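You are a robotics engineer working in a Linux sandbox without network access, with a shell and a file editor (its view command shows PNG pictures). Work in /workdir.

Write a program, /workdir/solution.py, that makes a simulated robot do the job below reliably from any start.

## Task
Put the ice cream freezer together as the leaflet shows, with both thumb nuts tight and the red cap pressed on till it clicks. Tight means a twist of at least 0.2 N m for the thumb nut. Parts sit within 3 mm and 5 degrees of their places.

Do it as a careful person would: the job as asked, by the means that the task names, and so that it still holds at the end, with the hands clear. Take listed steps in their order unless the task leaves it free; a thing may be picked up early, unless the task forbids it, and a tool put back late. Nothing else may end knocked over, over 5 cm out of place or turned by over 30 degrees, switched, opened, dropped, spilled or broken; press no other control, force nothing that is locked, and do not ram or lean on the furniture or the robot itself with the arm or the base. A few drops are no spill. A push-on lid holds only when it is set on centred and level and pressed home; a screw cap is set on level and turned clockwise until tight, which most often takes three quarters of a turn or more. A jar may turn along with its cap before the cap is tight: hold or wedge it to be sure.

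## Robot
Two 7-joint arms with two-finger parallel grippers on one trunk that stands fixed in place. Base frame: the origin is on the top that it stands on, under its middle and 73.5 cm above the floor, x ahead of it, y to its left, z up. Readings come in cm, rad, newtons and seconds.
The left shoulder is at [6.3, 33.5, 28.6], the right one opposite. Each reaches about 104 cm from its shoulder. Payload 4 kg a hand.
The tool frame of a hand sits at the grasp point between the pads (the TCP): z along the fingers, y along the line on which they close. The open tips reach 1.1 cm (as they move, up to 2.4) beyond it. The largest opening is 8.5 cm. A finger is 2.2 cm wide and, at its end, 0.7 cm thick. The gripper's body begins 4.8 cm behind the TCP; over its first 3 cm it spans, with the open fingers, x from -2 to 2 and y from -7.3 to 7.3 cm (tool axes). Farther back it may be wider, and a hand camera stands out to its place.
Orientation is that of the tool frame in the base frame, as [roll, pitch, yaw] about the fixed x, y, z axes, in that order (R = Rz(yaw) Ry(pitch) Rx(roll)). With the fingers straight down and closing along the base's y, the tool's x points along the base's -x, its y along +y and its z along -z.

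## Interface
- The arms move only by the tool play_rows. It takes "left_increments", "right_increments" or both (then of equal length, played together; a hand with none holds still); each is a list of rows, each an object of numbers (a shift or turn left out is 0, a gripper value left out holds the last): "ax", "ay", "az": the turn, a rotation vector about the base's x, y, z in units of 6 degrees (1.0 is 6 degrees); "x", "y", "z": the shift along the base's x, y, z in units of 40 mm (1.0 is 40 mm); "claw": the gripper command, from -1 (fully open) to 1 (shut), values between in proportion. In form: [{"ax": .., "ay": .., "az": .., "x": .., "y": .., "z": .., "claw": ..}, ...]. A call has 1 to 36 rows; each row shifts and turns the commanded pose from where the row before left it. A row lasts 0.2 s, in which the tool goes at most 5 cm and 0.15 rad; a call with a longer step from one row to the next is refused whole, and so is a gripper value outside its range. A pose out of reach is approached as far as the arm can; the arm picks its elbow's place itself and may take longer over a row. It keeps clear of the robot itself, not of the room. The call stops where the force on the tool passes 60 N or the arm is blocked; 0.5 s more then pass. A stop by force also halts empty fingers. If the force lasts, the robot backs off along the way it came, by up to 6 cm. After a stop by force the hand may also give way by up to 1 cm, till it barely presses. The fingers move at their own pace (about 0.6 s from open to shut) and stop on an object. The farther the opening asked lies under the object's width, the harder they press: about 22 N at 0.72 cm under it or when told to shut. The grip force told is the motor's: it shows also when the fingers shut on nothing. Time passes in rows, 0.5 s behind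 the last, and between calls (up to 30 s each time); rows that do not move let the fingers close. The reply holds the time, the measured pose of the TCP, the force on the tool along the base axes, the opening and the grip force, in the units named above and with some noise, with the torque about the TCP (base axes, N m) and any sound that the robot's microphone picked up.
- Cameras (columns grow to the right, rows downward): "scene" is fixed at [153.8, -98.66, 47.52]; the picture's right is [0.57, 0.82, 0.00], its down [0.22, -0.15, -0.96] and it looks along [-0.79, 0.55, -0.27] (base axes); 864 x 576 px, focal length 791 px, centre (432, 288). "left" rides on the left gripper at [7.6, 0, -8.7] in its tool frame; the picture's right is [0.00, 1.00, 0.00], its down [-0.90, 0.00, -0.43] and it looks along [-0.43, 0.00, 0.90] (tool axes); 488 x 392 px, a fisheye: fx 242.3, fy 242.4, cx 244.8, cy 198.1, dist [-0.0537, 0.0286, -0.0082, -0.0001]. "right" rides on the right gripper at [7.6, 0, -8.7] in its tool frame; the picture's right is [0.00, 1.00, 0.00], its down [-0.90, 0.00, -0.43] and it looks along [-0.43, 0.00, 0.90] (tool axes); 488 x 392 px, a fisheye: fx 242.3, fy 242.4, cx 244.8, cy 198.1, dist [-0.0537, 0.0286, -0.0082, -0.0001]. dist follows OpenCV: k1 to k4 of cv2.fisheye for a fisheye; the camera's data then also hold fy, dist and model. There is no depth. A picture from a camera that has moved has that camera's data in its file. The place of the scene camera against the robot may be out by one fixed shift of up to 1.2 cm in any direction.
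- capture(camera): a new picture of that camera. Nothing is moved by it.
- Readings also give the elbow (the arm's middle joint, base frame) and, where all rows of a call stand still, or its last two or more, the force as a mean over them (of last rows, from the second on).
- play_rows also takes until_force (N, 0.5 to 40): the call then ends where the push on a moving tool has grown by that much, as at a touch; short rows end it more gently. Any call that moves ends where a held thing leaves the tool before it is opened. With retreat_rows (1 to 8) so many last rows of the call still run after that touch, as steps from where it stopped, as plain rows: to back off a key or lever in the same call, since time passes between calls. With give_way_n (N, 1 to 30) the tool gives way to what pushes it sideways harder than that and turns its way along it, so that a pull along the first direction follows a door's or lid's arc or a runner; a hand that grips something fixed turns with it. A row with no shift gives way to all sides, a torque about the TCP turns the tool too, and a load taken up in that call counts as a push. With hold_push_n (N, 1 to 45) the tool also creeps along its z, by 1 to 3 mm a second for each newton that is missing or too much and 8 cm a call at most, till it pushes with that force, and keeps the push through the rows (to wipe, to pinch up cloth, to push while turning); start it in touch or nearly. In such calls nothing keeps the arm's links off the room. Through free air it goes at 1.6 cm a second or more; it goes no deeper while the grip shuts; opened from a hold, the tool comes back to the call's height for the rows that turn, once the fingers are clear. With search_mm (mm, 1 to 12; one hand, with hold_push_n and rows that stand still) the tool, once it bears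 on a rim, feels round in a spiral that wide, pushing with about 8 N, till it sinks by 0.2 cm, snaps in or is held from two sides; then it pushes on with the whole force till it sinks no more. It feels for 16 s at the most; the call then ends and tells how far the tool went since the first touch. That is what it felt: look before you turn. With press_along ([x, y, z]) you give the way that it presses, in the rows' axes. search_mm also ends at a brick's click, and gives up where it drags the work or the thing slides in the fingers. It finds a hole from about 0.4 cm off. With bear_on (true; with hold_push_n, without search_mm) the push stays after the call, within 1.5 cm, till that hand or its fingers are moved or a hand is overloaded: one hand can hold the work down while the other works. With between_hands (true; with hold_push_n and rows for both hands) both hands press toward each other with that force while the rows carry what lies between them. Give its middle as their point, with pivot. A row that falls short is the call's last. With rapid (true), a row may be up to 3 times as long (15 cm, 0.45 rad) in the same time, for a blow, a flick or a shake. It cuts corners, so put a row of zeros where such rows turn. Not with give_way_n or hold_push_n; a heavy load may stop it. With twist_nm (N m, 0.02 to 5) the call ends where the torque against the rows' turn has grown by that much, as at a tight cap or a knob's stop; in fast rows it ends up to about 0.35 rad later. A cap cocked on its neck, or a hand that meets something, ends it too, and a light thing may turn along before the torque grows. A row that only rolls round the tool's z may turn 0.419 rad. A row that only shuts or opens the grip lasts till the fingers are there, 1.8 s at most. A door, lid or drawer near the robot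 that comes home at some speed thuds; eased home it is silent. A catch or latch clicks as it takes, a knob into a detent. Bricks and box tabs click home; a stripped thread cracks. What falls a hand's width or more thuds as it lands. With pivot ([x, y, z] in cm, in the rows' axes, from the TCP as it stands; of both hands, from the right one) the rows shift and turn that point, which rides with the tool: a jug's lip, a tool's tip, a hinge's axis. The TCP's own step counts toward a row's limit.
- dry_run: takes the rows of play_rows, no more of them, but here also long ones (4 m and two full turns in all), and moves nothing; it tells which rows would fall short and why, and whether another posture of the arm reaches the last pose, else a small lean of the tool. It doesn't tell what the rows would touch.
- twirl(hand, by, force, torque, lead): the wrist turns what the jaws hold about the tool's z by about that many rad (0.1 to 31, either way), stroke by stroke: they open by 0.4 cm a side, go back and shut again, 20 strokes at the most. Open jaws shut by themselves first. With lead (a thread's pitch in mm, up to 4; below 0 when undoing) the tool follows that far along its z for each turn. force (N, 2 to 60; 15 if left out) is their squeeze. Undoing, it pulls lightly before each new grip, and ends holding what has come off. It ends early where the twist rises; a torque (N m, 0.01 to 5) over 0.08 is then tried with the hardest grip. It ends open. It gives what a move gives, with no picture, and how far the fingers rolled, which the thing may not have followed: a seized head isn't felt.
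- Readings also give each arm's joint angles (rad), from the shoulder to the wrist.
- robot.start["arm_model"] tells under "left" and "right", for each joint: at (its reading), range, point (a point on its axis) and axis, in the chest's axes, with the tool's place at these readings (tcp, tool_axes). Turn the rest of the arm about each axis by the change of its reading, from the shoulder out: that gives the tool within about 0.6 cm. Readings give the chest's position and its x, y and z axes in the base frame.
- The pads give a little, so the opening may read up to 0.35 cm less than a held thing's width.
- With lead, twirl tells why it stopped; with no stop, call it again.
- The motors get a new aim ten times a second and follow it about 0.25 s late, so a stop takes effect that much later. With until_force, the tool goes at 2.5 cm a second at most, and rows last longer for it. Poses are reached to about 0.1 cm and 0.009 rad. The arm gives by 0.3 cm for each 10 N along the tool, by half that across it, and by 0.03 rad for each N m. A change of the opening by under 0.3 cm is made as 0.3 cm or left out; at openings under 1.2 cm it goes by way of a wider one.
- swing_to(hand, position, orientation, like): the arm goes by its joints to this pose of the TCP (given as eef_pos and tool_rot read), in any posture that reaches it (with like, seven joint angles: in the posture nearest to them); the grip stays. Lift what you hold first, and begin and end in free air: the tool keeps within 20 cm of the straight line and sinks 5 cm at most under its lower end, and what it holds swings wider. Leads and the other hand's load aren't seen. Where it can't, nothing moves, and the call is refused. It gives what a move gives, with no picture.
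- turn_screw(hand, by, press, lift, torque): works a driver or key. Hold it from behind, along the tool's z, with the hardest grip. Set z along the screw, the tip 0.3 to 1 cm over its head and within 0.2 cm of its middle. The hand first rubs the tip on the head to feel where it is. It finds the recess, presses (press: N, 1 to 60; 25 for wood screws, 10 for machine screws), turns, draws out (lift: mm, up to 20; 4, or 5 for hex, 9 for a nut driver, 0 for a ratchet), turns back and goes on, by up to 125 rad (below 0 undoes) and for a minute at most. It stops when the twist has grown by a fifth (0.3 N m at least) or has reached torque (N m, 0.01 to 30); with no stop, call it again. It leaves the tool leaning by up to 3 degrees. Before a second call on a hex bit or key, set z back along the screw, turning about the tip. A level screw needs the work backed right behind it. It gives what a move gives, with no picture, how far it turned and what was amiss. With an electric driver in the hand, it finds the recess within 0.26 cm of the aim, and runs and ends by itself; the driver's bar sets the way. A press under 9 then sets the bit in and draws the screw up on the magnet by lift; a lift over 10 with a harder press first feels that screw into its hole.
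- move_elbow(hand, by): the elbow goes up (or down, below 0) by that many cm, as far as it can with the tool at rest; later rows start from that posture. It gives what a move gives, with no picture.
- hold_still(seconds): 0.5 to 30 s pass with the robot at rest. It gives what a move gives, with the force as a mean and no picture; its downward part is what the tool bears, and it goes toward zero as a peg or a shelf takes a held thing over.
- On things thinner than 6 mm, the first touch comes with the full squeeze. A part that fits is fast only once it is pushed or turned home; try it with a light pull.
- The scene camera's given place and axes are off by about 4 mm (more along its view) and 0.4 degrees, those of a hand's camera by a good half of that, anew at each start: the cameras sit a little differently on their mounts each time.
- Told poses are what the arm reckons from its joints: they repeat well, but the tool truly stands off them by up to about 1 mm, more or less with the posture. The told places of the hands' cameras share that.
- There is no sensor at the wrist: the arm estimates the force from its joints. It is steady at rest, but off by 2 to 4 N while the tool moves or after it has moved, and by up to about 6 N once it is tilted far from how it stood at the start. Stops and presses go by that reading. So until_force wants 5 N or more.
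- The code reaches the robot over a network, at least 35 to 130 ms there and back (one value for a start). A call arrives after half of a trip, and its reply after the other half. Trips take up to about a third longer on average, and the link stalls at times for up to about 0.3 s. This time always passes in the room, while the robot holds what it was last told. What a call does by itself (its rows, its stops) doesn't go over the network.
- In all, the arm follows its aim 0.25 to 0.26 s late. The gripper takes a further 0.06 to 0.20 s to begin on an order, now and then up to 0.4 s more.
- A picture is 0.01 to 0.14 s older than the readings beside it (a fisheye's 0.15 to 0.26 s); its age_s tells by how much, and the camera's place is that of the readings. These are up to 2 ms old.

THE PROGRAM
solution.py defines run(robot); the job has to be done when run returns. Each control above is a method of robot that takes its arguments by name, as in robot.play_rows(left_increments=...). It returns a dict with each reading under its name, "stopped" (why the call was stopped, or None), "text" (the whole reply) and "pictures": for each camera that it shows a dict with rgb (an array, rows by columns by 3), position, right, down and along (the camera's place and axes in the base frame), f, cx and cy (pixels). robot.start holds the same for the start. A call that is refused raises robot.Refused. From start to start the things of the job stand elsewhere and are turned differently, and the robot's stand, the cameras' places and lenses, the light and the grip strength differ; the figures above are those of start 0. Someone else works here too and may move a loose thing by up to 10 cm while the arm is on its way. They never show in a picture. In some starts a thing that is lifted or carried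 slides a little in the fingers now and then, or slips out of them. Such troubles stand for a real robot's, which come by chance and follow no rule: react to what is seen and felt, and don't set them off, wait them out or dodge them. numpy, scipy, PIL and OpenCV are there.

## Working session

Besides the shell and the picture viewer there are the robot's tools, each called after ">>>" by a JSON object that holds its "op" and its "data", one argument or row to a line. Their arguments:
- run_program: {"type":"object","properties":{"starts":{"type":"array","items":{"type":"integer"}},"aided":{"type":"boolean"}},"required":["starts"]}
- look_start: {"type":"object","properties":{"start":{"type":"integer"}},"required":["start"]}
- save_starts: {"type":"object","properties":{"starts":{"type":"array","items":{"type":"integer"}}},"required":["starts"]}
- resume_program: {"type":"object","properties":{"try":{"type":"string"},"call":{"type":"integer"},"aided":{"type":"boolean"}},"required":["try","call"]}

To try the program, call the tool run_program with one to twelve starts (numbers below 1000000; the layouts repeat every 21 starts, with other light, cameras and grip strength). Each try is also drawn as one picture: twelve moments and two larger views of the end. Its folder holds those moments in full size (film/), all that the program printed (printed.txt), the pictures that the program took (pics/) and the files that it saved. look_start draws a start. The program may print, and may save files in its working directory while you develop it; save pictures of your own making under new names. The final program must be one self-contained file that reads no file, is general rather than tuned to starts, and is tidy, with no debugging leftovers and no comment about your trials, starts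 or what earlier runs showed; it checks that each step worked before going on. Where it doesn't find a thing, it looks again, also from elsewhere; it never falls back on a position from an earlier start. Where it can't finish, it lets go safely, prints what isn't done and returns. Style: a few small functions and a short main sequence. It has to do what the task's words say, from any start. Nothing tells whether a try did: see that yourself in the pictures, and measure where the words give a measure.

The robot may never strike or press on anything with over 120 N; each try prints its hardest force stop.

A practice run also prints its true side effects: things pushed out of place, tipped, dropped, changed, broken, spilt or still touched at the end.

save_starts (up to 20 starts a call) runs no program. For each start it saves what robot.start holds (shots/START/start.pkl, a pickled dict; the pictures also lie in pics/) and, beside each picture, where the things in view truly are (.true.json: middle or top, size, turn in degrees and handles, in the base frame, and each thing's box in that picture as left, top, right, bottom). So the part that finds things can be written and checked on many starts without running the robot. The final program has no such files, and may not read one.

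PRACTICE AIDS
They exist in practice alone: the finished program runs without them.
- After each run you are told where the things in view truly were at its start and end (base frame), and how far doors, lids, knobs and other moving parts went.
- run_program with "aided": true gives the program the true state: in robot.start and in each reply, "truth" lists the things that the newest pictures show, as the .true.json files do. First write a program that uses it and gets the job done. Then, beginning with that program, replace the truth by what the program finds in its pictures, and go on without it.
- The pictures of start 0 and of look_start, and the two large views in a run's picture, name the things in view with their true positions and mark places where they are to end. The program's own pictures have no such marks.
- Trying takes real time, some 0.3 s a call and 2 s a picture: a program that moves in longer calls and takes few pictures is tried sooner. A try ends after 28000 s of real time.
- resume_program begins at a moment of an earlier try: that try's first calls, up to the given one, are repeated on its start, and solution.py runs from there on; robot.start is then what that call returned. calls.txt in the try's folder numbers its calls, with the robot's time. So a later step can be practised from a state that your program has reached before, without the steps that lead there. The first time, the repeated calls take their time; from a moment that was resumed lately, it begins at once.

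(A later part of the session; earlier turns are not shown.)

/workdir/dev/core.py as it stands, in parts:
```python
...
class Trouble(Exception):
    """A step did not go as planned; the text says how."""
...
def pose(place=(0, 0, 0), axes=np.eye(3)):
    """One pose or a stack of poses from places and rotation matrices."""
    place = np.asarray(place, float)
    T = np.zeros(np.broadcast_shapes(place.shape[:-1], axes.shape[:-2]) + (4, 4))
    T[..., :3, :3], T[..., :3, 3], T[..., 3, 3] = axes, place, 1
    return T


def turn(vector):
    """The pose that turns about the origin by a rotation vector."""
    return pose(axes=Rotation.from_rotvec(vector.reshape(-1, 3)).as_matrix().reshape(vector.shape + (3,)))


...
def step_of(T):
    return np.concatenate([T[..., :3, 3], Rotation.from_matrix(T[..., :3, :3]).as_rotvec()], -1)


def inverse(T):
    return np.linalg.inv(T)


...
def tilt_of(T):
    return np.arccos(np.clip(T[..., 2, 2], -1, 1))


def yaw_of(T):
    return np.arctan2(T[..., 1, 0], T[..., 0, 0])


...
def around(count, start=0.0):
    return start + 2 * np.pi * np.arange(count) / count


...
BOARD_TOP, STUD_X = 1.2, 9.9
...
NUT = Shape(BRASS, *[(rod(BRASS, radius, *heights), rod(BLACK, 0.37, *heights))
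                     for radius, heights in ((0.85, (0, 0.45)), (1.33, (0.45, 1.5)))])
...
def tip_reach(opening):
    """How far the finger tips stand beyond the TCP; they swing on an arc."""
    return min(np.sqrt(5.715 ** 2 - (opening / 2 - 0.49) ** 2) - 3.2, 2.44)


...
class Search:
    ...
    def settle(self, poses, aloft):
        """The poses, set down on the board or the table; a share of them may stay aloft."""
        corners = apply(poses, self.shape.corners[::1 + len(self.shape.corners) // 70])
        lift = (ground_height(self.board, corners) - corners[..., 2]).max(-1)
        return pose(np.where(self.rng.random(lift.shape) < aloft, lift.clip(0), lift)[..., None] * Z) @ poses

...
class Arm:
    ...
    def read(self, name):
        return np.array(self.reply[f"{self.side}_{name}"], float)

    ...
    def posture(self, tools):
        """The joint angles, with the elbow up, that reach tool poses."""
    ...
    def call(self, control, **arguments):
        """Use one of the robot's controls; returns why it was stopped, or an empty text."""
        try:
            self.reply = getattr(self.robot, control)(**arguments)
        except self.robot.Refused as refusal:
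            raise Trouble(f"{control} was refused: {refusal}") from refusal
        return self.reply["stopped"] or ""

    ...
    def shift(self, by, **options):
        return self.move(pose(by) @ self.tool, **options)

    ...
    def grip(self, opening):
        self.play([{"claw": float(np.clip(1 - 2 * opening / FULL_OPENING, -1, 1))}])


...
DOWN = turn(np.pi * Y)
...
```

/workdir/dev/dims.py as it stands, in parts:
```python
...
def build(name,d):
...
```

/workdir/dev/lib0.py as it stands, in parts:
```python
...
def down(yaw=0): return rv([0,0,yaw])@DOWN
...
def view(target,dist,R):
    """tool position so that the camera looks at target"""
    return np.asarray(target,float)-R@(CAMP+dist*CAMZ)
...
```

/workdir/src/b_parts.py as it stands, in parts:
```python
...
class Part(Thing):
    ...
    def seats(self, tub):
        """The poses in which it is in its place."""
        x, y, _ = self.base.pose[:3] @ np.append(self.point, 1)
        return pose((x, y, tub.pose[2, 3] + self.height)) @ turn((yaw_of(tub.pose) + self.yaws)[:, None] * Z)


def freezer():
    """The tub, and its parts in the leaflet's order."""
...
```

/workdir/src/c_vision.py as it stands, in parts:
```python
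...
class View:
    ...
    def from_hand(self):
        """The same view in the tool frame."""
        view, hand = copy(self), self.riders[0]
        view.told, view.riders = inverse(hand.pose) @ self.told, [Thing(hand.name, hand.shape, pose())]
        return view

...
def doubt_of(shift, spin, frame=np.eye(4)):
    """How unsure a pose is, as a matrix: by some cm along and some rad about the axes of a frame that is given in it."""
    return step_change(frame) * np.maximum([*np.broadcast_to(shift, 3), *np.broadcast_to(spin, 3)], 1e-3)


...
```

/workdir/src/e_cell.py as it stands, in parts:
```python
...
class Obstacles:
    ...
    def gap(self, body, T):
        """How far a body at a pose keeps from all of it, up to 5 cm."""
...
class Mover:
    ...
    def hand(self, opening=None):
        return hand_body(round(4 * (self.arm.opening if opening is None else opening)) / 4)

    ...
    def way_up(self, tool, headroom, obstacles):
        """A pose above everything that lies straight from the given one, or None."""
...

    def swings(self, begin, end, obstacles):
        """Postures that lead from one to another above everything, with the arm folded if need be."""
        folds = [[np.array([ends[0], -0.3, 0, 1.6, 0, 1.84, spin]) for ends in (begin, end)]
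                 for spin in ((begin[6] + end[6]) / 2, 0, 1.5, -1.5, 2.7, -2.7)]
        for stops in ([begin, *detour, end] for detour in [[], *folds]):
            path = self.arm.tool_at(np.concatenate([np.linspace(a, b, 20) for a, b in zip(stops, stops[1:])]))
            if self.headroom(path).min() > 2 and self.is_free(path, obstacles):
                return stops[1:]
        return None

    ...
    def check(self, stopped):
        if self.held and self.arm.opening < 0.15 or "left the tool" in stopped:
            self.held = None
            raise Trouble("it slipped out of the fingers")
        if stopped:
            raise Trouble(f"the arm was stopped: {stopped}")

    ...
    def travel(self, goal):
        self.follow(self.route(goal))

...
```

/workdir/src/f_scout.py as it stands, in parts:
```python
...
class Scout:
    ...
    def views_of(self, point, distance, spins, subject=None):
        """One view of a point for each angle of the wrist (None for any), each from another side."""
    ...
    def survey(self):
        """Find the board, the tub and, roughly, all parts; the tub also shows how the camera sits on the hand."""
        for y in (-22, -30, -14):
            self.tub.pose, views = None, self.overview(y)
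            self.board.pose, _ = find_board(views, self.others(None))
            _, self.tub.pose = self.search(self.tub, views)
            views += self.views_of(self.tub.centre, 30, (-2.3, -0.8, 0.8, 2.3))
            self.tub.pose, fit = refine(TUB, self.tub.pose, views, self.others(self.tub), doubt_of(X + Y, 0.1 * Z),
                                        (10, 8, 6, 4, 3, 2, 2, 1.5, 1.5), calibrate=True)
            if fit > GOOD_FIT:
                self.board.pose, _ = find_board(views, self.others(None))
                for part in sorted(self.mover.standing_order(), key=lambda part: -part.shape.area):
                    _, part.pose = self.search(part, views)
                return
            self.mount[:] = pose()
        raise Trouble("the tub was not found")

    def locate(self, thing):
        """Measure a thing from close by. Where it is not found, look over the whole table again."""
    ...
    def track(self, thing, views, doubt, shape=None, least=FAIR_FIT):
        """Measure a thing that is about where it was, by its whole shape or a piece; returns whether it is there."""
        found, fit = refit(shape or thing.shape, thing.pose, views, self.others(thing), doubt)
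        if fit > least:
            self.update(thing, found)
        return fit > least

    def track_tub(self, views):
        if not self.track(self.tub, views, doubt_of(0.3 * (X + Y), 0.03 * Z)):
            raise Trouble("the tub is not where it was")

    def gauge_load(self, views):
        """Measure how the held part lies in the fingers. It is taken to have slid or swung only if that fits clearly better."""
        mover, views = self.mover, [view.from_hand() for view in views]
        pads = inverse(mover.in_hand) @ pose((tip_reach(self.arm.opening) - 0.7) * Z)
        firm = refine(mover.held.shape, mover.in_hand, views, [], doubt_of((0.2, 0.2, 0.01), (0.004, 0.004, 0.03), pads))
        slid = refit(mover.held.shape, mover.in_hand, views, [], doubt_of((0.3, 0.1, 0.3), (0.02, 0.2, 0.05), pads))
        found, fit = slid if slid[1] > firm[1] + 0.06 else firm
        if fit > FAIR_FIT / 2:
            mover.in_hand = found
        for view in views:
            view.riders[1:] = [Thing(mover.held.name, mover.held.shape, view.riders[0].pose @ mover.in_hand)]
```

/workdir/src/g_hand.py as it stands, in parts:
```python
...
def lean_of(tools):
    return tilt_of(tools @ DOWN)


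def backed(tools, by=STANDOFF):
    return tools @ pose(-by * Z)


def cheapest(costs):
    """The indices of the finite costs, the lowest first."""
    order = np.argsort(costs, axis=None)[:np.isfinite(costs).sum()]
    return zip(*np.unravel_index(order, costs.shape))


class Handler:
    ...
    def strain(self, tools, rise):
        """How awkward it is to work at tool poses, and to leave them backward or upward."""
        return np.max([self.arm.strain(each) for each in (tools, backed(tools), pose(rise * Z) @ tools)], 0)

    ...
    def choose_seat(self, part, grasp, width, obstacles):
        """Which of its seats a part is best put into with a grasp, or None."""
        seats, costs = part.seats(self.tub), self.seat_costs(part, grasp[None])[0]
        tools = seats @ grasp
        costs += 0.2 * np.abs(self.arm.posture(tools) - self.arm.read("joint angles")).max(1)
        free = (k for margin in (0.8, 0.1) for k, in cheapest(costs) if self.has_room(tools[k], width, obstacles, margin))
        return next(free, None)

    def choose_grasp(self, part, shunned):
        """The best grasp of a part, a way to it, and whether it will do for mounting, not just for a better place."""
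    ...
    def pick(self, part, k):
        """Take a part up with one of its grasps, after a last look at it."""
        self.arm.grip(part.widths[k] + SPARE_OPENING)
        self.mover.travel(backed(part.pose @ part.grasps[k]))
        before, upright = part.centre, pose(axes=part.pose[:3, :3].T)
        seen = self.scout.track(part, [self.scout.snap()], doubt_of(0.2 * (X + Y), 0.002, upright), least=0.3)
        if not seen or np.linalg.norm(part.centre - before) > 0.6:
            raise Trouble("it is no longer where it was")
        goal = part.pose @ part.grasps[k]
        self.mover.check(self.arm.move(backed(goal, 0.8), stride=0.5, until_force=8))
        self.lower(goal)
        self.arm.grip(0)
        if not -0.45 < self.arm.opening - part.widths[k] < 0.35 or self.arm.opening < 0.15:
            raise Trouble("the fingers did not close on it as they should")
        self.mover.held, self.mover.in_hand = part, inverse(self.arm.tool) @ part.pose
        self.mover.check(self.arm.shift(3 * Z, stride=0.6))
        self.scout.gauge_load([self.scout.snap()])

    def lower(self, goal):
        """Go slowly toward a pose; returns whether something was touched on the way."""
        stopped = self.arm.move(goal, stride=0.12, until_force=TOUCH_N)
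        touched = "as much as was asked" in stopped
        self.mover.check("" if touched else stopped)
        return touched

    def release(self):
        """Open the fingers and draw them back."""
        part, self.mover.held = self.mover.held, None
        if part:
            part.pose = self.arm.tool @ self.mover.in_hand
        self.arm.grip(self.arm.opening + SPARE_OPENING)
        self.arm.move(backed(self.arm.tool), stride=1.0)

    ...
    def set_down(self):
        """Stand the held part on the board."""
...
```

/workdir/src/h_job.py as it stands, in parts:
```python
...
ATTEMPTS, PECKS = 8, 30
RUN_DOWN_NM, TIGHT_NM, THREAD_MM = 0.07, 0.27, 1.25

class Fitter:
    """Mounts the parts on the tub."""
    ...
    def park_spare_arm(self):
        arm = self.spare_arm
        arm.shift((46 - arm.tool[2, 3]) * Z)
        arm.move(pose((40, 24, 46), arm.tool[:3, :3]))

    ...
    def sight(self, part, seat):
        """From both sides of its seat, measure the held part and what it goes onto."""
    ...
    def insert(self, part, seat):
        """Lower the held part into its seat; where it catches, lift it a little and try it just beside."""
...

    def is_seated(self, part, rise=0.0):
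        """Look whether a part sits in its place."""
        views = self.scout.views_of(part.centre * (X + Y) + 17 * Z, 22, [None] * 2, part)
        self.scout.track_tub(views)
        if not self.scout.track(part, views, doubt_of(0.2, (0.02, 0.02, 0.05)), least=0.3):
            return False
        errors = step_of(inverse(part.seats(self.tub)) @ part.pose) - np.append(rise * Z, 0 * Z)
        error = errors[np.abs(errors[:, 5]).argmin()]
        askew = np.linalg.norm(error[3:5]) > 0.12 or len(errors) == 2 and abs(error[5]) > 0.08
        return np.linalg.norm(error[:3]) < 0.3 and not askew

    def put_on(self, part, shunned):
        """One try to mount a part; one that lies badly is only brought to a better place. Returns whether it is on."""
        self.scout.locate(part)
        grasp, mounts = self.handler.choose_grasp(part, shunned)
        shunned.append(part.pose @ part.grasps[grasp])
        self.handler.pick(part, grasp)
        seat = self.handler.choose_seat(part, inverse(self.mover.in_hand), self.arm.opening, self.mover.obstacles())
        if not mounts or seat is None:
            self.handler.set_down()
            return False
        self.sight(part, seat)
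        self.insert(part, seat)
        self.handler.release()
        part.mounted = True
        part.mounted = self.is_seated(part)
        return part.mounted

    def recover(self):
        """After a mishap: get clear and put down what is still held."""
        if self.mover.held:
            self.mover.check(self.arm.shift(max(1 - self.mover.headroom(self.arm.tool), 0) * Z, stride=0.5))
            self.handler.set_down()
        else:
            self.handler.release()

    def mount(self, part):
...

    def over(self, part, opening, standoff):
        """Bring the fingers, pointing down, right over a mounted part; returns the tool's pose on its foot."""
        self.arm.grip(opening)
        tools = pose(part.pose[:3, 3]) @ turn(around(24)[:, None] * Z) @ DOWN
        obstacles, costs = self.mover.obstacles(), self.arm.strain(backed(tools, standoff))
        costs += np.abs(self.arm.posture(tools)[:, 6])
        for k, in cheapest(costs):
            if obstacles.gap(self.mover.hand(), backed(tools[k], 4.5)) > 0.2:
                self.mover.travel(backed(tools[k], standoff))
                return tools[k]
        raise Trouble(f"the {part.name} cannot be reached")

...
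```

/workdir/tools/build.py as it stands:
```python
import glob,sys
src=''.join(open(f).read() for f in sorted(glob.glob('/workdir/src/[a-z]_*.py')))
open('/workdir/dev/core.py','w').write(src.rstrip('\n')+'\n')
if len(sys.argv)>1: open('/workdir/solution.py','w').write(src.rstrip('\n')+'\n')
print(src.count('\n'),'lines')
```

```bash
cd /workdir; python - <<'E'
p='src/e_cell.py'; s=open(p).read()
s=s.replace('''    def swings(self''','''    def has_way(self, tool, obstacles):
        return self.way_up(tool, 3, obstacles) is not None

    def swings(self''')
s=s.replace('''            self.held = None
            raise Trouble("it slipped''','''            if self.held:
                self.held.pose = pose((self.arm.tool @ self.in_hand)[:3, 3] * (X + Y) + BOARD_TOP * Z)
            self.held = None
            raise Trouble("it slipped''')
open(p,'w').write(s)
p='src/f_scout.py'; s=open(p).read()
s=s.replace("sorted(self.mover.standing_order(), key=lambda part: -part.shape.area)","sorted(self.mover.things[1:], key=lambda part: -part.shape.area)")
s=s.replace('''        mover, views = self.mover, [view.from_hand() for view in views]
''','''        mover, own = self.mover, [view.from_hand() for view in views]
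''').replace("mover.in_hand, views, []","mover.in_hand, own, []")
open(p,'w').write(s)
p='src/g_hand.py'; s=open(p).read()
s=s.replace("self.mover.held, self.mover.in_hand = part, inverse(self.arm.tool) @ part.pose","self.mover.held, self.mover.in_hand, part.mounted = part, inverse(self.arm.tool) @ part.pose, False")
open(p,'w').write(s)
p='src/h_job.py'; s=open(p).read()
i=s.index('    def is_seated'); j=s.index('    def recover')
s=s[:i]+'''    def is_seated(self, part, rise=0.0):
        """Look whether a part sits in its place."""
        views = self.scout.views_of(part.pose[:3, 3] * (X + Y) + 22.5 * Z, 17, [None] * 2, part)
        self.scout.track_tub(views)
        part.mounted = self.scout.track(part, views, doubt_of(0.2, (0.02, 0.02, 0.05)), least=0.3)
        errors = step_of(inverse(part.seats(self.tub)) @ part.pose) - np.append(rise * Z, 0 * Z)
        error = errors[np.abs(errors[:, 5]).argmin()]
        askew = np.linalg.norm(error[3:5]) > 0.12 or len(errors) == 2 and abs(error[5]) > 0.08
        return part.mounted and np.linalg.norm(error[:3]) < 0.3 and not askew

    def put_on(self, part, shunned):
        """One try to mount a part; one that lies badly is only brought to a better place. Returns whether it is on."""
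        if not part.mounted:
            self.scout.locate(part)
        grasp, mounts = self.handler.choose_grasp(part, shunned)
        shunned.append(part.pose @ part.grasps[grasp])
        self.handler.pick(part, grasp)
        seat = self.handler.choose_seat(part, inverse(self.mover.in_hand), self.arm.opening, self.mover.obstacles())
        if not mounts or seat is None:
            self.handler.set_down()
            return False
        self.sight(part, seat)
        self.insert(part, seat)
        self.handler.release()
        part.mounted = True
        return self.is_seated(part)

'''+s[j:]
i=s.index('    def over(self')
s=s[:i]+'''    def reach_over(self, part, opening, height):
        """Bring the fingers, pointing down, over a mounted part and their tips to a height over its foot."""
        self.arm.grip(opening)
        x, y, _ = part.seats(self.tub)[0, :3, 3]
        tools = pose((x, y, part.pose[2, 3] + height + tip_reach(opening))) @ turn(around(24)[:, None] * Z) @ DOWN
        obstacles, costs = self.mover.obstacles(part), self.arm.strain(backed(tools)) + np.abs(self.arm.posture(tools)[:, 6])
        tool = next((tools[k] for k, in cheapest(costs) if obstacles.gap(self.mover.hand(), tools[k]) > 0.2), None)
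        if tool is None:
            raise Trouble(f"the {part.name} cannot be reached")
        self.mover.travel(backed(tool, 4))
        self.arm.settle(backed(tool, 4))
        self.handler.lower(tool)
        self.arm.settle(pose((tool[0, 3], tool[1, 3], self.arm.tool[2, 3]), tool[:3, :3]))

    def twirl(self, by, torque):
        """Turn the nut between the fingers clockwise; returns whether the twist rose to the torque."""
        return "rose to the torque" in self.arm.call("twirl", hand="right", by=by, torque=torque, lead=THREAD_MM)

    def tighten(self, nut):
        """Run a nut down its stud, twist it till the wrist feels the torque, and see that it is down."""
        for _ in range(5):
            self.reach_over(nut, 4.0, 0.45)
            tight = (self.twirl(31, RUN_DOWN_NM) or self.twirl(12, RUN_DOWN_NM)) and any(self.twirl(0.4, TIGHT_NM) for _ in range(2))
            self.handler.release()
            if self.is_seated(nut, -NUT_TRAVEL) and tight:
                return
        raise Trouble(f"the {nut.name} could not be tightened")

    def press_home(self, cap):
        """Press the cap with the shut finger tips till it clicks."""
        for force in (15, 22, 30):
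            if not any("snap" in sound for sound in self.arm.sounds):
                self.reach_over(cap, 0, 2.2)
                self.arm.shift(-2 * Z, stride=0.08, until_force=force)
                self.arm.shift(5 * Z)


def run(robot):
    fitter = Fitter(robot)
    fitter.park_spare_arm()
    fitter.scout.survey()
    for part in fitter.parts:
        fitter.mount(part)
        if part.shape is NUT:
            fitter.tighten(part)
    fitter.press_home(part)
'''
s=s.replace("RUN_DOWN_NM, TIGHT_NM, THREAD_MM = 0.07, 0.27, 1.25","RUN_DOWN_NM, TIGHT_NM, THREAD_MM, NUT_TRAVEL = 0.07, 0.27, 1.25, 0.7")
open(p,'w').write(s)
E
cat > dev/tracer.py <<'E'
"""Wraps core with logging (log.txt) and picture keeping (trace.pkl)."""
import core,time,pickle,traceback,functools,os
from core import *
np.set_printoptions(precision=2,suppress=True,linewidth=200)
NAMES={'tub':'pine','can':'cream can','dasher':'dasher','lid':'can lid','bridge':'top bridge','crank':'freezer crank','red cap':'crank cap'}
S=dict(truth=[],t0=time.time(),arm=None,n=0,depth=0,pics=[],fits=[],last=None)
def log(*a):
    t=S['arm'].reply['time_s'] if S['arm'] else 0
    print(f"[{t:6.1f} {time.time()-S['t0']:4.0f} #{S['n']}]",' '*S['depth'],*a,file=open('log.txt','a'))
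def versus(thing,T=None):
    T=thing.pose if T is None else T
    if T is None: return 'none'
    c=T[:3]@np.append(thing.shape.middle,1); key=NAMES.get(thing.name,'thumb')
    ts=[t for t in S['truth'] if t['name'].startswith(key) and 'centre' in t]
    s=f"{thing.name} {c} tilt {np.degrees(tilt_of(T)):.1f} yaw {np.degrees(yaw_of(T)):.1f}"
    if ts:
        t=min(ts,key=lambda t:np.linalg.norm(c-t['centre'])); s+=f" | err {c-t['centre']} true tilt {t['tilt']} yaw {t['yaw']}"
    return s
def wrap(cls,name,after=None,enter=False):
    f=getattr(cls,name)
    @functools.wraps(f)
    def g(self,*a,**k):
        if enter: log('>',name,*[x.name for x in a if isinstance(x,Thing)]); S['depth']+=1
        try: r=f(self,*a,**k)
        except Trouble as e:
            if enter: log('! ',name,e)
            raise
        finally:
            if enter: S['depth']-=1
        if after:
            s=after(self,r,*a,**k)
            if s: log(name,s)
        return r
    setattr(cls,name,g)
class Robot:
    def __init__(s,r): s._r=r; s.start=r.start; s.Refused=r.Refused
    def __getattr__(s,n):
        f=getattr(s._r,n)
        def g(**k):
            r=f(**k); S['n']+=1
            if n=='capture': S['truth']=r.get('truth',[]); S['last']=r['pictures'][k['camera']]
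            else:
                extra=[l for l in r['text'].splitlines() if l.startswith(('heard','fingers rolled','strokes'))]
                st=r['stopped'] or ''
                if extra or st and 'as much as was asked' not in st: log('   ~',n,extra,st[:110])
            return r
        return g
def on_snap(self,v):
    m=self.mover; S['pics'].append(dict(pic={k:x for k,x in S['last'].items() if k!='rgb'},jpg=cv2.imencode('.png',S['last']['rgb'])[1],tool=v.riders[0].pose,opening=self.arm.opening,mount=self.mount.copy(),truth=S['truth'],
        held=m.held and m.held.name,in_hand=m.in_hand,n=S['n'],things={t.name:t.pose for t in m.things+[m.board]})); v.index=len(S['pics'])-1
_refine=core.refine
def refine2(*a,**k):
    r=_refine(*a,**k); S['fits'].append(r[1]); return r
core.refine=refine2
def shares():
    f=S['fits'][:]; S['fits'].clear(); return f"fit {max(f):.2f}/{len(f)}" if f else ''
def install():
    wrap(Scout,'snap',on_snap)
    wrap(Scout,'survey',lambda s,r: f"mount {step_of(s.mount)*[1,1,1,57,57,57]}\n"+'\n'.join('      '+versus(t) for t in s.mover.things),True)
    wrap(Scout,'search',lambda s,r,t,views,*a,**k: f"q {r[0]:.2f} {shares()} p{views[0].index}-{views[-1].index} "+versus(t,r[1]))
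    wrap(Scout,'locate',None,True)
    wrap(Scout,'track',lambda s,r,t,views,*a,**k: f"{r} {shares()} p{views[-1].index} "+versus(t))
    def load(s,r,views):
        f=S['fits'][:]; S['fits'].clear(); h=s.mover.in_hand
        return f"firm {f[0]:.2f} slid {max(f[1:]):.2f} p{views[-1].index} in hand {h[:3,3]} z {np.degrees(h[:2,2])} "+versus(s.mover.held,views[-1].riders[0].pose@h)
    wrap(Scout,'gauge_load',load)
    wrap(Handler,'choose_grasp',lambda s,r,p,*a: f"{r} cost {p.costs[r[0]]:.1f} lean {np.degrees(lean_of(p.grasps[r[0]])):.0f} tool tilt {np.degrees(lean_of(p.pose@p.grasps[r[0]])):.0f} q {s.arm.posture(p.pose@p.grasps[r[0]]).round(1)}")
    wrap(Handler,'pick',lambda s,r,*a: f"opening {s.arm.opening}",True); wrap(Handler,'set_down',None,True)
    def low(s,r,goal):
        x=f"touched {r} short {(s.arm.tool-goal)[:3,3]} F {s.arm.read('contact_force')}"
        return x+(f" part at {(s.arm.tool@s.mover.in_hand)[:3,3]}" if s.mover.held else '')
    wrap(Handler,'lower',low)
    for n in ('sight','insert','mount','recover','tighten','press_home'): wrap(Fitter,n,None,True)
    wrap(Fitter,'is_seated',lambda s,r,p,*a: f"{r} off seat {p.pose[:3,3]-p.seats(s.tub)[0,:3,3]} off tub {p.pose[:2,3]-s.tub.pose[:2,3]}")
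    init=Fitter.__init__
    def init2(self,robot): init(self,robot); S['arm']=self.arm; S['fitter']=self
    Fitter.__init__=init2
def run(robot,main=None):
    install()
    try: (main or core.run)(Robot(robot))
    except Exception: print(traceback.format_exc()[-700:]); log(traceback.format_exc())
    pickle.dump(S['pics'],open('trace.pkl','wb')); log('end')
E
cat > tools/dev.sh <<'E'
cd /workdir; python tools/build.py; echo "from tracer import run" | cat <(echo "import sys; sys.path.insert(0,'/workdir/dev')") - > solution.py
E
cat solution.py; bash tools/dev.sh; python -c "
import sys,time; sys.path.insert(0,'dev'); t=time.time(); import tracer; tracer.install(); a,b=tracer.freezer(); print([len(p.grasps) for p in b],time.time()-t)"
```

```text
import sys; sys.path.insert(0,'/workdir/dev')
from collect import run
1294 lines
[1728, 1728, 3456, 1008, 1728, 1728, 1440, 1728] 0.528125524520874
```

>>> {"op": "run_program", "data": {
  "starts": [1,7,9,13],
  "aided": true
}}

```text
start 1: the program ran to its end; ended at 362 s after 203 calls; force stops 0; side effects: none; picture: runs/030_start1/film.png
truly, at the start (base frame, cm): pine freezer tub middle [48.1, -16.5, 10.0], turned 0.0 degrees; cream can middle [29.5, -10.2, 7.3], turned 97.0 degrees; dasher middle [-3.3, -15.8, 2.0], turned 100.0 degrees; can lid middle [19.2, -31.0, 2.4], turned 0.0 degrees; top bridge middle [71.9, -23.9, 2.3], turned 0.0 degrees; freezer crank middle [71.5, -31.8, 4.1], turned -54.0 degrees; thumb nut middle [44.0, -33.1, 2.0], turned 119.0 degrees; thumb nut middle [50.6, -34.7, 2.0], turned 66.0 degrees; crank cap middle [57.4, -28.9, 2.1], turned 67.0 degrees; leaflet middle [69.3, 13.1, 13.3], turned -4.0 degrees; blue pastry board middle [48.1, -20.5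, 0.6], turned 0.0 degrees
truly, at the end (base frame, cm): pine freezer tub middle [48.1, -16.6, 10.0], turned 0.0 degrees; cream can middle [48.1, -16.6, 8.7], turned 54.0 degrees; dasher middle [-3.3, -15.8, 2.0], turned 100.0 degrees; can lid middle [19.2, -31.0, 2.4], turned 0.0 degrees; top bridge middle [71.9, -23.9, 2.3], turned 0.0 degrees; freezer crank middle [71.5, -31.8, 4.1], turned -54.0 degrees; thumb nut middle [44.0, -33.1, 2.0], turned 119.0 degrees; thumb nut middle [50.6, -34.7, 2.0], turned 66.0 degrees; crank cap middle [57.4, -28.9, 2.1], turned 67.0 degrees; mill crank middle [33.0, 45.9, 39.7], turned to 0.0 degrees (shut 0.0, open 360.0); hand coffee mill middle [33.0, 52.0, 26.5], turned -90.0 degrees; mortar middle [61.0, 49.0, 20.3], turned 90.0 degrees
truly, parts that move: mill crank turns from 0 (shut) to 360 (open) degrees: 0 at the start, 0 to 0 on the way, 0 at the end; grounds drawer slides from 0 (shut) to 80 (open) mm: -0 at the start, -0 to -0 on the way, -0 at the end
can: it slipped out of the fingers
can: swing_to was refused: it found no way there; nothing moved
can: swing_to was refused: it found no way there; nothing moved
can: swing_to was refused: it found no way there; nothing moved
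can: swing_to was refused: it found no way there; nothing moved
can: swing_to was refused: it found no way there; nothing moved
can: swing_to was refused: it found no way there; nothing moved
can: swing_to was refused: it found no way there; nothing moved
Traceback (most recent call last):
  File "/workdir/dev/tracer.py", line 80, in run
    try: (main or core.run)(Robot(robot))
         ~~~~~~~~~~~~~~~~~~^^^^^^^^^^^^^^
  File "/workdir/dev/core.py", line 1291, in run
    fitter.mount(part)
    ~~~~~~~~~~~~^^^^^^
  File "/workdir/dev/tracer.py", line 24, in g
    try: r=f(self,*a,**k)
           ~^^^^^^^^^^^^^
  File "/workdir/dev/core.py", line 1247, in mount
    raise Trouble(f"the {part.name} could not be put on")
core.Trouble: the can could not be put on

start 7: the program ran to its end; ended at 2274 s after 1369 calls; force stops 0; side effects: none; picture: runs/030_start7/film.png
truly, at the start (base frame, cm): pine freezer tub middle [49.9, -19.5, 10.0], turned -88.0 degrees; cream can middle [32.5, -20.7, 7.3], turned -3.0 degrees; dasher middle [18.3, -14.9, 10.3], turned -79.0 degrees; can lid middle [24.3, -34.5, 2.4], turned -22.0 degrees; top bridge middle [83.6, -24.3, 2.3], turned -27.0 degrees; freezer crank middle [81.2, -36.1, 4.1], turned 65.0 degrees; thumb nut middle [72.0, -14.6, 2.0], turned 10.0 degrees; thumb nut middle [45.8, -36.0, 2.0], turned 50.0 degrees; crank cap middle [32.8, -29.3, 2.1], turned -7.0 degrees; leaflet middle [73.6, 14.3, 13.3], turned 10.0 degrees; blue pastry board middle [49.1, -21.0, 0.6], turned -2.0 degrees; mill crank middle [43.0, 45.9, 39.7], turned to 0.0 degrees (shut 0.0, open 360.0)
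truly, at the end (base frame, cm): pine freezer tub middle [49.7, -19.8, 10.0], turned -90.0 degrees; cream can middle [49.7, -20.0, 8.7], turned -44.0 degrees; dasher middle [49.6, -19.9, 12.1], turned -88.0 degrees; can lid middle [49.7, -19.9, 15.2], turned 24.0 degrees; top bridge middle [49.6, -19.9, 17.5], turned -90.0 degrees; freezer crank middle [49.5, -16.7, 21.3], turned 92.0 degrees; thumb nut middle [49.7, -9.9, 18.1], turned 14.0 degrees; thumb nut middle [49.7, -29.7, 18.1], turned 28.0 degrees; crank cap middle [49.6, -19.9, 21.2], turned -8.0 degrees; mill crank middle [43.0, 45.9, 39.7], turned to 0.0 degrees (shut 0.0, open 360.0); blue pastry board middle [49.1, -21.0, 0.6], turned -2.0 degrees; hand coffee mill middle [43.0, 52.0, 26.5], turned -90.0 degrees
truly, parts that move: mill crank turns from 0 (shut) to 360 (open) degrees: 0 at the start, 0 to 0 on the way, 0 at the end; grounds drawer slides from 0 (shut) to 80 (open) mm: -0 at the start, -0 to -0 on the way, -0 at the end

start 9: the program ran to its end; ended at 610 s after 304 calls; force stops 0; side effects: churn dasher is still touched; picture: runs/030_start9/film.png
truly, at the start (base frame, cm): pine freezer tub middle [51.2, -17.1, 10.0], turned 0.0 degrees; cream can middle [32.2, -20.7, 7.3], turned 0.0 degrees; dasher middle [29.6, -9.6, 10.3], turned -29.0 degrees; can lid middle [30.9, -32.6, 2.4], turned 75.0 degrees; top bridge middle [76.8, -19.6, 2.3], turned 170.0 degrees; freezer crank middle [77.9, -31.7, 4.1], turned -134.0 degrees; thumb nut middle [48.4, -36.9, 2.0], turned 162.0 degrees; thumb nut middle [63.3, -34.7, 2.0], turned 159.0 degrees; crank cap middle [40.1, -28.6, 2.1], turned -119.0 degrees; leaflet middle [75.1, 11.9, 13.3], turned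 1.0 degrees; blue pastry board middle [51.2, -21.1, 0.6], turned 0.0 degrees
truly, at the end (base frame, cm): pine freezer tub middle [51.2, -17.1, 10.0], turned 0.0 degrees; cream can middle [51.3, -17.0, 8.7], turned -47.0 degrees; dasher middle [39.8, -26.6, 30.5], turned -81.0 degrees; can lid middle [30.9, -32.6, 2.4], turned 75.0 degrees; top bridge middle [76.8, -19.6, 2.3], turned 170.0 degrees; freezer crank middle [77.9, -31.7, 4.1], turned -134.0 degrees; thumb nut middle [48.4, -36.9, 2.0], turned 162.0 degrees; thumb nut middle [63.3, -34.7, 2.0], turned 159.0 degrees; crank cap middle [40.1, -28.6, 2.1], turned -119.0 degrees; mill crank middle [43.0, 45.9, 39.7], turned to 0.0 degrees (shut 0.0, open 360.0); blue pastry board middle [51.2, -21.1, 0.6], turned 0.0 degrees; hand coffee mill middle [43.0, 52.0, 26.5], turned -90.0 degrees; grounds drawer middle [40.7, 52.0, 19.8], slid to -0.0 (shut 0.0, open 8.0)
truly, parts that move: mill crank turns from 0 (shut) to 360 (open) degrees: 0 at the start, 0 to 0 on the way, 0 at the end; grounds drawer slides from 0 (shut) to 80 (open) mm: -0 at the start, -0 to -0 on the way, -0 at the end
dasher: it slipped out of the fingers
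dasher: swing_to was refused: it found no way there; nothing moved
 self.check(self.arm.swing(leg))
               ~~~~~~~~~~~~~~^^^^^
  File "/workdir/dev/core.py", line 739, in swing
    return self.call("swing_to", hand=self.side, position=goal[:3, 3].tolist(), like=joints.tolist(),
           ~~~~~~~~~^^^^^^^^^^^^^^^^^^^^^^^^^^^^^^^^^^^^^^^^^^^^^^^^^^^^^^^^^^^^^^^^^^^^^^^^^^^^^^^^^
                     orientation=Rotation.from_matrix(goal[:3, :3]).as_euler("xyz").tolist())
                     ^^^^^^^^^^^^^^^^^^^^^^^^^^^^^^^^^^^^^^^^^^^^^^^^^^^^^^^^^^^^^^^^^^^^^^^^
  File "/workdir/dev/core.py", line 709, in call
    raise Trouble(f"{control} was refused: {refusal}") from refusal
core.Trouble: swing_to was refused: it found no way there; nothing moved

start 13: the program ran to its end; ended at 2529 s after 1727 calls; force stops 0; side effects: none; picture: runs/030_start13/film.png
truly, at the start (base frame, cm): pine freezer tub middle [54.5, -23.7, 10.0], turned 177.0 degrees; cream can middle [36.1, -24.7, 7.3], turned -93.0 degrees; dasher middle [29.9, -7.7, 10.3], turned -63.0 degrees; can lid middle [22.8, -34.1, 2.4], turned -83.0 degrees; top bridge middle [75.5, -15.6, 2.3], turned -66.0 degrees; freezer crank middle [85.7, -32.9, 4.1], turned 88.0 degrees; thumb nut middle [71.8, -36.9, 2.0], turned 178.0 degrees; thumb nut middle [49.5, -36.9, 2.0], turned -160.0 degrees; crank cap middle [38.5, -10.1, 2.1], turned 153.0 degrees; leaflet middle [70.7, 14.0, 13.3], turned 20.0 degrees; blue pastry board middle [52.6, -20.6, 0.6], turned 0.0 degrees; mill crank middle [43.0, 45.9, 39.7], turned to 0.0 degrees (shut 0.0, open 360.0)
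truly, at the end (base frame, cm): pine freezer tub middle [54.9, -24.4, 10.0], turned 175.0 degrees; cream can middle [54.9, -24.4, 8.7], turned -112.0 degrees; dasher middle [54.9, -24.4, 12.1], turned 175.0 degrees; can lid middle [54.9, -24.4, 15.2], turned 13.0 degrees; top bridge middle [54.8, -24.4, 17.5], turned 175.0 degrees; freezer crank middle [85.8, -32.9, 4.1], turned 88.0 degrees; thumb nut middle [71.9, -36.9, 2.0], turned 178.0 degrees; thumb nut middle [45.0, -23.4, 18.9], turned -84.0 degrees; crank cap middle [38.6, -10.1, 2.1], turned 153.0 degrees; mill crank middle [43.0, 45.9, 39.7], turned to 0.0 degrees (shut 0.0, open 360.0); hand coffee mill middle [43.0, 52.0, 26.5], turned -90.0 degrees
truly, parts that move: mill crank turns from 0 (shut) to 360 (open) degrees: 0 at the start, 0 to 0 on the way, 0 at the end; grounds drawer slides from 0 (shut) to 80 (open) mm: -0 at the start, -0 to -0 on the way, -0 at the end
dasher: there is no way to grip it
dasher: there is no way to grip it
bridge: it slipped out of the fingers
first thumb nut: it would not go into its place
first thumb nut: it would not go into its place
first thumb nut: it would not go into its place
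first thumb nut: it slipped out of the fingers
first thumb nut: there is no free way for the arm
first thumb nut: there is no free way for the arm
first thumb nut: there is no free way for the arm
first thumb nut: there is no free way for the arm
Traceback (most recent call last):
  File "/workdir/dev/tracer.py", line 80, in run
    try: (main or core.run)(Robot(robot))
         ~~~~~~~~~~~~~~~~~~^^^^^^^^^^^^^^
  File "/workdir/dev/core.py", line 1291, in run
    fitter.mount(part)
    ~~~~~~~~~~~~^^^^^^
  File "/workdir/dev/tracer.py", line 24, in g
    try: r=f(self,*a,**k)
           ~^^^^^^^^^^^^^
  File "/workdir/dev/core.py", line 1247, in mount
    raise Trouble(f"the {part.name} could not be put on")
core.Trouble: the first thumb nut could not be put on
```

```bash
cd /workdir; grep -n -v -E "^      [a-z]" runs/030_start7/log.txt | cut -c1-215 | sed -n '11,75p'
```

```text
11:[  90.6  126 #50]  survey mount [ 0.11  0.13 -0.15 -0.2   0.12  0.02]
21:[  90.6  126 #50]  > mount can
22:[  90.6  126 #50]   > locate can
23:[ 144.6  155 #61]    search q 0.56 fit 0.56/76 p12-14 can [ 32.44 -20.74   7.36] tilt 0.4 yaw 174.9 | err [-0.06 -0.04  0.06] true tilt 0 yaw -3.0
24:[ 144.6  155 #61]   choose_grasp (np.int64(432), True) cost 0.0 lean 0 tool tilt 0 q [ 0.4  0.3  0.   2.1 -0.   0.7  1.1]
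25:[ 144.6  155 #61]   > pick can
26:[ 162.2  165 #67]    track True fit 0.42/21 p15 can [ 32.42 -20.75   7.36] tilt 0.5 yaw 175.1 | err [-0.08 -0.05  0.06] true tilt 0 yaw -3.0
27:[ 168.0  168 #69]    lower touched False short [ 0.   -0.03  0.01] F [ 0.1  0.3 -0.3]
28:[ 171.9  173 #73]    gauge_load firm 0.48 slid 0.50 p16 in hand [-0.11 -4.15 12.02] z [0.43 0.28] can [ 32.42 -20.9   10.43] tilt 0.7 yaw 176.3 | err [-0.08 -0.1   0.03] true tilt 0 yaw -1.0
29:[ 171.9  173 #73]   pick opening 0.42
30:[ 171.9  173 #73]   > sight can
31:[ 185.2  186 #82]    gauge_load firm 0.69 slid 0.70 p18 in hand [-0.05 -4.12 12.03] z [0.22 0.28] can [ 44.78 -15.    26.22] tilt 0.2 yaw 137.9 | err [-0.12 -0.1   0.12] true tilt 0 yaw -40.0
32:[ 185.2  186 #82]    track True fit 0.68/1 p18 tub [ 49.76 -19.63  10.  ] tilt 0.1 yaw 92.3 | err [-0.14 -0.13 -0.  ] true tilt 0 yaw -88.0
33:[ 185.2  186 #82]    track True fit 0.69/1 p18 tub [ 49.75 -19.63  10.  ] tilt 0.1 yaw 92.3 | err [-0.15 -0.13 -0.  ] true tilt 0 yaw -88.0
34:[ 186.9  187 #83]   > insert can
35:[ 223.5  218 #92]    lower touched True short [ 0.09 -0.03  0.52] F [-0.2  0.   0.7] part at [ 49.8  -19.68   2.62]
36:[ 233.4  224 #100]   track True fit 0.79/1 p20 tub [ 49.75 -19.66  10.  ] tilt 0.2 yaw 92.5 | err [-0.15 -0.16 -0.  ] true tilt 0 yaw -88.0
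37:[ 233.4  224 #100]   track True fit 0.65/1 p20 can [ 49.72 -19.79   8.82] tilt 0.3 yaw 138.5 | err [-0.08 -0.09  0.12] true tilt 0 yaw -41.0
38:[ 233.4  224 #100]   is_seated True off seat [-0.01 -0.12  0.12] off tub [-0.01 -0.08]
39:[ 233.4  224 #100]  > mount dasher
40:[ 233.4  224 #100]   > locate dasher
41:[ 249.9  237 #111]    search q 0.57 fit 0.57/16 p21-23 dasher [ 18.27 -14.99  10.42] tilt 0.3 yaw -79.8 | err [-0.03 -0.09  0.12] true tilt 0 yaw -79.0
42:[ 249.9  237 #111]   choose_grasp (np.int64(1440), True) cost 0.0 lean 0 tool tilt 0 q [ 1.   0.   0.   2.4 -0.   0.7 -0.3]
43:[ 249.9  237 #111]   > pick dasher
44:[ 255.9  242 #115]    track True fit 0.51/21 p24 dasher [ 18.32 -14.9   10.42] tilt 0.4 yaw -79.7 | err [0.02 0.   0.12] true tilt 0 yaw -79.0
45:[ 261.7  246 #117]    lower touched False short [0.02 0.06 0.03] F [0.1 0.3 1.2]
46:[ 265.8  250 #121]    gauge_load firm 0.46 slid 0.49 p25 in hand [ 0.05 -0.1  14.37] z [-0.18  0.33] dasher [ 18.25 -14.9   13.45] tilt 0.4 yaw -79.4 | err [-0.05 -0.    0.15] true tilt 0 yaw -79.0
47:[ 265.8  250 #121]   pick opening 1.06
48:[ 265.8  250 #121]   > sight dasher
49:[ 275.9  259 #128]    gauge_load firm 0.49 slid 0.49 p27 in hand [ 0.15 -0.13 14.37] z [-0.47  0.46] dasher [ 49.64 -19.86  29.24] tilt 0.1 yaw -87.7 | err [0.04 0.04 0.14] true tilt 0 yaw -88.0
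50:[ 275.9  259 #128]    track True fit 0.72/1 p27 tub [ 49.76 -19.63  10.  ] tilt 0.2 yaw 92.4 | err [-0.14 -0.13 -0.  ] true tilt 0 yaw -88.0
51:[ 275.9  259 #128]    track True fit 0.60/1 p27 can [ 49.68 -19.78   8.82] tilt 0.2 yaw 138.4 | err [-0.12 -0.08  0.12] true tilt 0 yaw -41.0
52:[ 277.8  260 #129]   > insert dasher
53:[ 292.3  272 #135]    lower touched True short [ 0.07 -0.02 12.33] F [0.  0.2 0.2] part at [ 49.65 -19.83  14.83]
54:[ 294.3  274 #138]    gauge_load firm 0.45 slid 0.46 p28 in hand [ 0.07 -0.1  14.37] z [-0.3   0.28] dasher [ 49.51 -20.01  24.5 ] tilt 0.8 yaw -87.5 | err [ 0.01 -0.01  0.2 ] true tilt 1 yaw -88.0
55:[ 300.3  279 #143]    lower touched True short [-0.    0.01 12.37] F [0.8 0.7 1.8] part at [ 49.56 -19.87  14.87]
56:[ 302.3  282 #146]    gauge_load firm 0.47 slid 0.47 p29 in hand [ 0.06 -0.11 14.36] z [-0.25  0.33] dasher [ 49.5  -19.98  24.48] tilt 0.5 yaw -87.3 | err [0.   0.02 0.18] true tilt 1 yaw -87.0
57:[ 308.6  287 #151]    lower touched True short [ 0.01  0.05 12.33] F [-0.4 -0.1  0.3] part at [ 49.67 -19.8   14.83]
58:[ 310.6  289 #154]    gauge_load firm 0.47 slid 0.49 p30 in hand [ 0.01 -0.1  14.36] z [-0.08  0.32] dasher [ 49.58 -19.86  24.46] tilt 0.7 yaw -87.7 | err [-0.02 -0.06  0.16] true tilt 1 yaw -88.0
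59:[ 316.8  294 #159]    lower touched True short [ 0.05 -0.06 12.36] F [ 0.4 -1.4  0.1] part at [ 49.7  -19.94  14.86]
60:[ 318.8  297 #162]    gauge_load firm 0.48 slid 0.49 p31 in hand [-0.04 -0.09 14.36] z [0.02 0.26] dasher [ 49.72 -19.99  24.5 ] tilt 0.8 yaw -87.7 | err [ 0.02 -0.09  0.1 ] true tilt 2 yaw -88.0
61:[ 325.0  302 #167]    lower touched True short [ 0.01  0.01 12.4 ] F [-0.3 -0.4  0.9] part at [ 49.53 -19.77  14.9 ]
62:[ 327.0  305 #170]    gauge_load firm 0.47 slid 0.48 p32 in hand [-0.06 -0.1  14.36] z [0.11 0.32] dasher [ 49.4  -19.95  24.51] tilt 0.3 yaw -87.6 | err [-0.   -0.05  0.11] true tilt 1 yaw -88.0
63:[ 334.2  310 #175]    lower touched True short [ 0.05  0.   11.85] F [0.2 0.3 0.9] part at [ 49.77 -19.78  14.35]
64:[ 336.3  313 #178]    gauge_load firm 0.45 slid 0.46 p33 in hand [-0.09 -0.1  14.36] z [0.23 0.31] dasher [ 49.7  -19.88  23.95] tilt 0.7 yaw -87.6 | err [-0.   -0.08  0.15] true tilt 2 yaw -88.0
65:[ 362.6  331 #185]    lower touched True short [ 0.03 -0.02  0.69] F [-0.2 -0.5  0.3] part at [ 49.81 -19.75   3.19]
66:[ 372.2  337 #193]   track True fit 0.73/1 p35 tub [ 49.78 -19.66  10.  ] tilt 0.2 yaw 92.5 | err [-0.12 -0.16 -0.  ] true tilt 0 yaw -88.0
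67:[ 372.2  338 #193]   track True fit 0.30/21 p35 dasher [ 49.39 -20.2   11.91] tilt 1.7 yaw -87.6 | err [-0.21 -0.2  -0.19] true tilt 0 yaw -87.0
68:[ 372.2  338 #193]   is_seated True off seat [-0.1  -0.19 -0.19] off tub [-0.18 -0.33]
69:[ 372.2  338 #193]  > mount lid
70:[ 372.2  338 #193]   > locate lid
71:[ 407.6  359 #206]    search q 0.69 fit 0.75/16 p36-38 lid [ 24.22 -34.59   2.39] tilt 0.4 yaw 106.7 | err [-0.08 -0.09 -0.01] true tilt 0 yaw -22.0
72:[ 407.6  359 #206]   choose_grasp (np.int64(430), True) cost 1.2 lean 15 tool tilt 15 q [-0.   0.5 -0.   2.4  0.1  0.5  0. ]
73:[ 407.6  359 #206]   > pick lid
74:[ 424.8  367 #212]    track True fit 0.79/1 p39 lid [ 24.21 -34.59   2.39] tilt 0.3 yaw 106.7 | err [-0.09 -0.09 -0.01] true tilt 0 yaw -22.0
75:[ 430.0  369 #214]    lower touched False short [-0.04 -0.    0.  ] F [-0.9 -0.3 -0.2]
76:[ 434.7  374 #218]    gauge_load firm 0.80 slid 0.79 p40 in hand [ 0.58 -0.02  4.05] z [-14.89   0.31] lid [ 24.14 -34.7    5.37] tilt 0.9 yaw 108.4 | err [-0.06 -0.1  -0.03] true tilt 0 yaw -22.0
77:[ 434.7  374 #218]   pick opening 2.81
78:[ 434.7  374 #218]   > sight lid
79:[ 445.5  383 #226]    gauge_load firm 0.77 slid 0.77 p42 in hand [ 0.59 -0.03  4.04] z [-14.85   0.15] lid [ 55.55 -24.02  23.75] tilt 0.6 yaw 167.5 | err [-0.05 -0.02  0.05] true tilt 0 yaw 37.0
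80:[ 445.5  383 #226]    track True fit 0.75/1 p42 tub [ 49.8  -19.65  10.  ] tilt 0.2 yaw 92.6 | err [-0.1  -0.15 -0.  ] true tilt 0 yaw -88.0
81:[ 445.5  383 #226]    track True fit 0.49/21 p42 dasher [ 49.71 -19.97  11.92] tilt 1.6 yaw -87.5 | err [ 0.11  0.03 -0.18] true tilt 0 yaw -87.0
82:[ 447.6  384 #227]   > insert lid
83:[ 461.1  396 #233]    lower touched True short [0.02 0.01 4.2 ] F [-0.3 -0.1  0. ] part at [ 49.56 -20.05  17.69]
84:[ 463.1  398 #236]    gauge_load firm 0.74 slid 0.74 p43 in hand [ 0.6  -0.02  4.03] z [-14.8    0.28] lid [ 49.52 -20.15  19.38] tilt 0.1 yaw 168.4 | err [ 0.02 -0.05  0.08] true tilt 1 yaw 37.0
```

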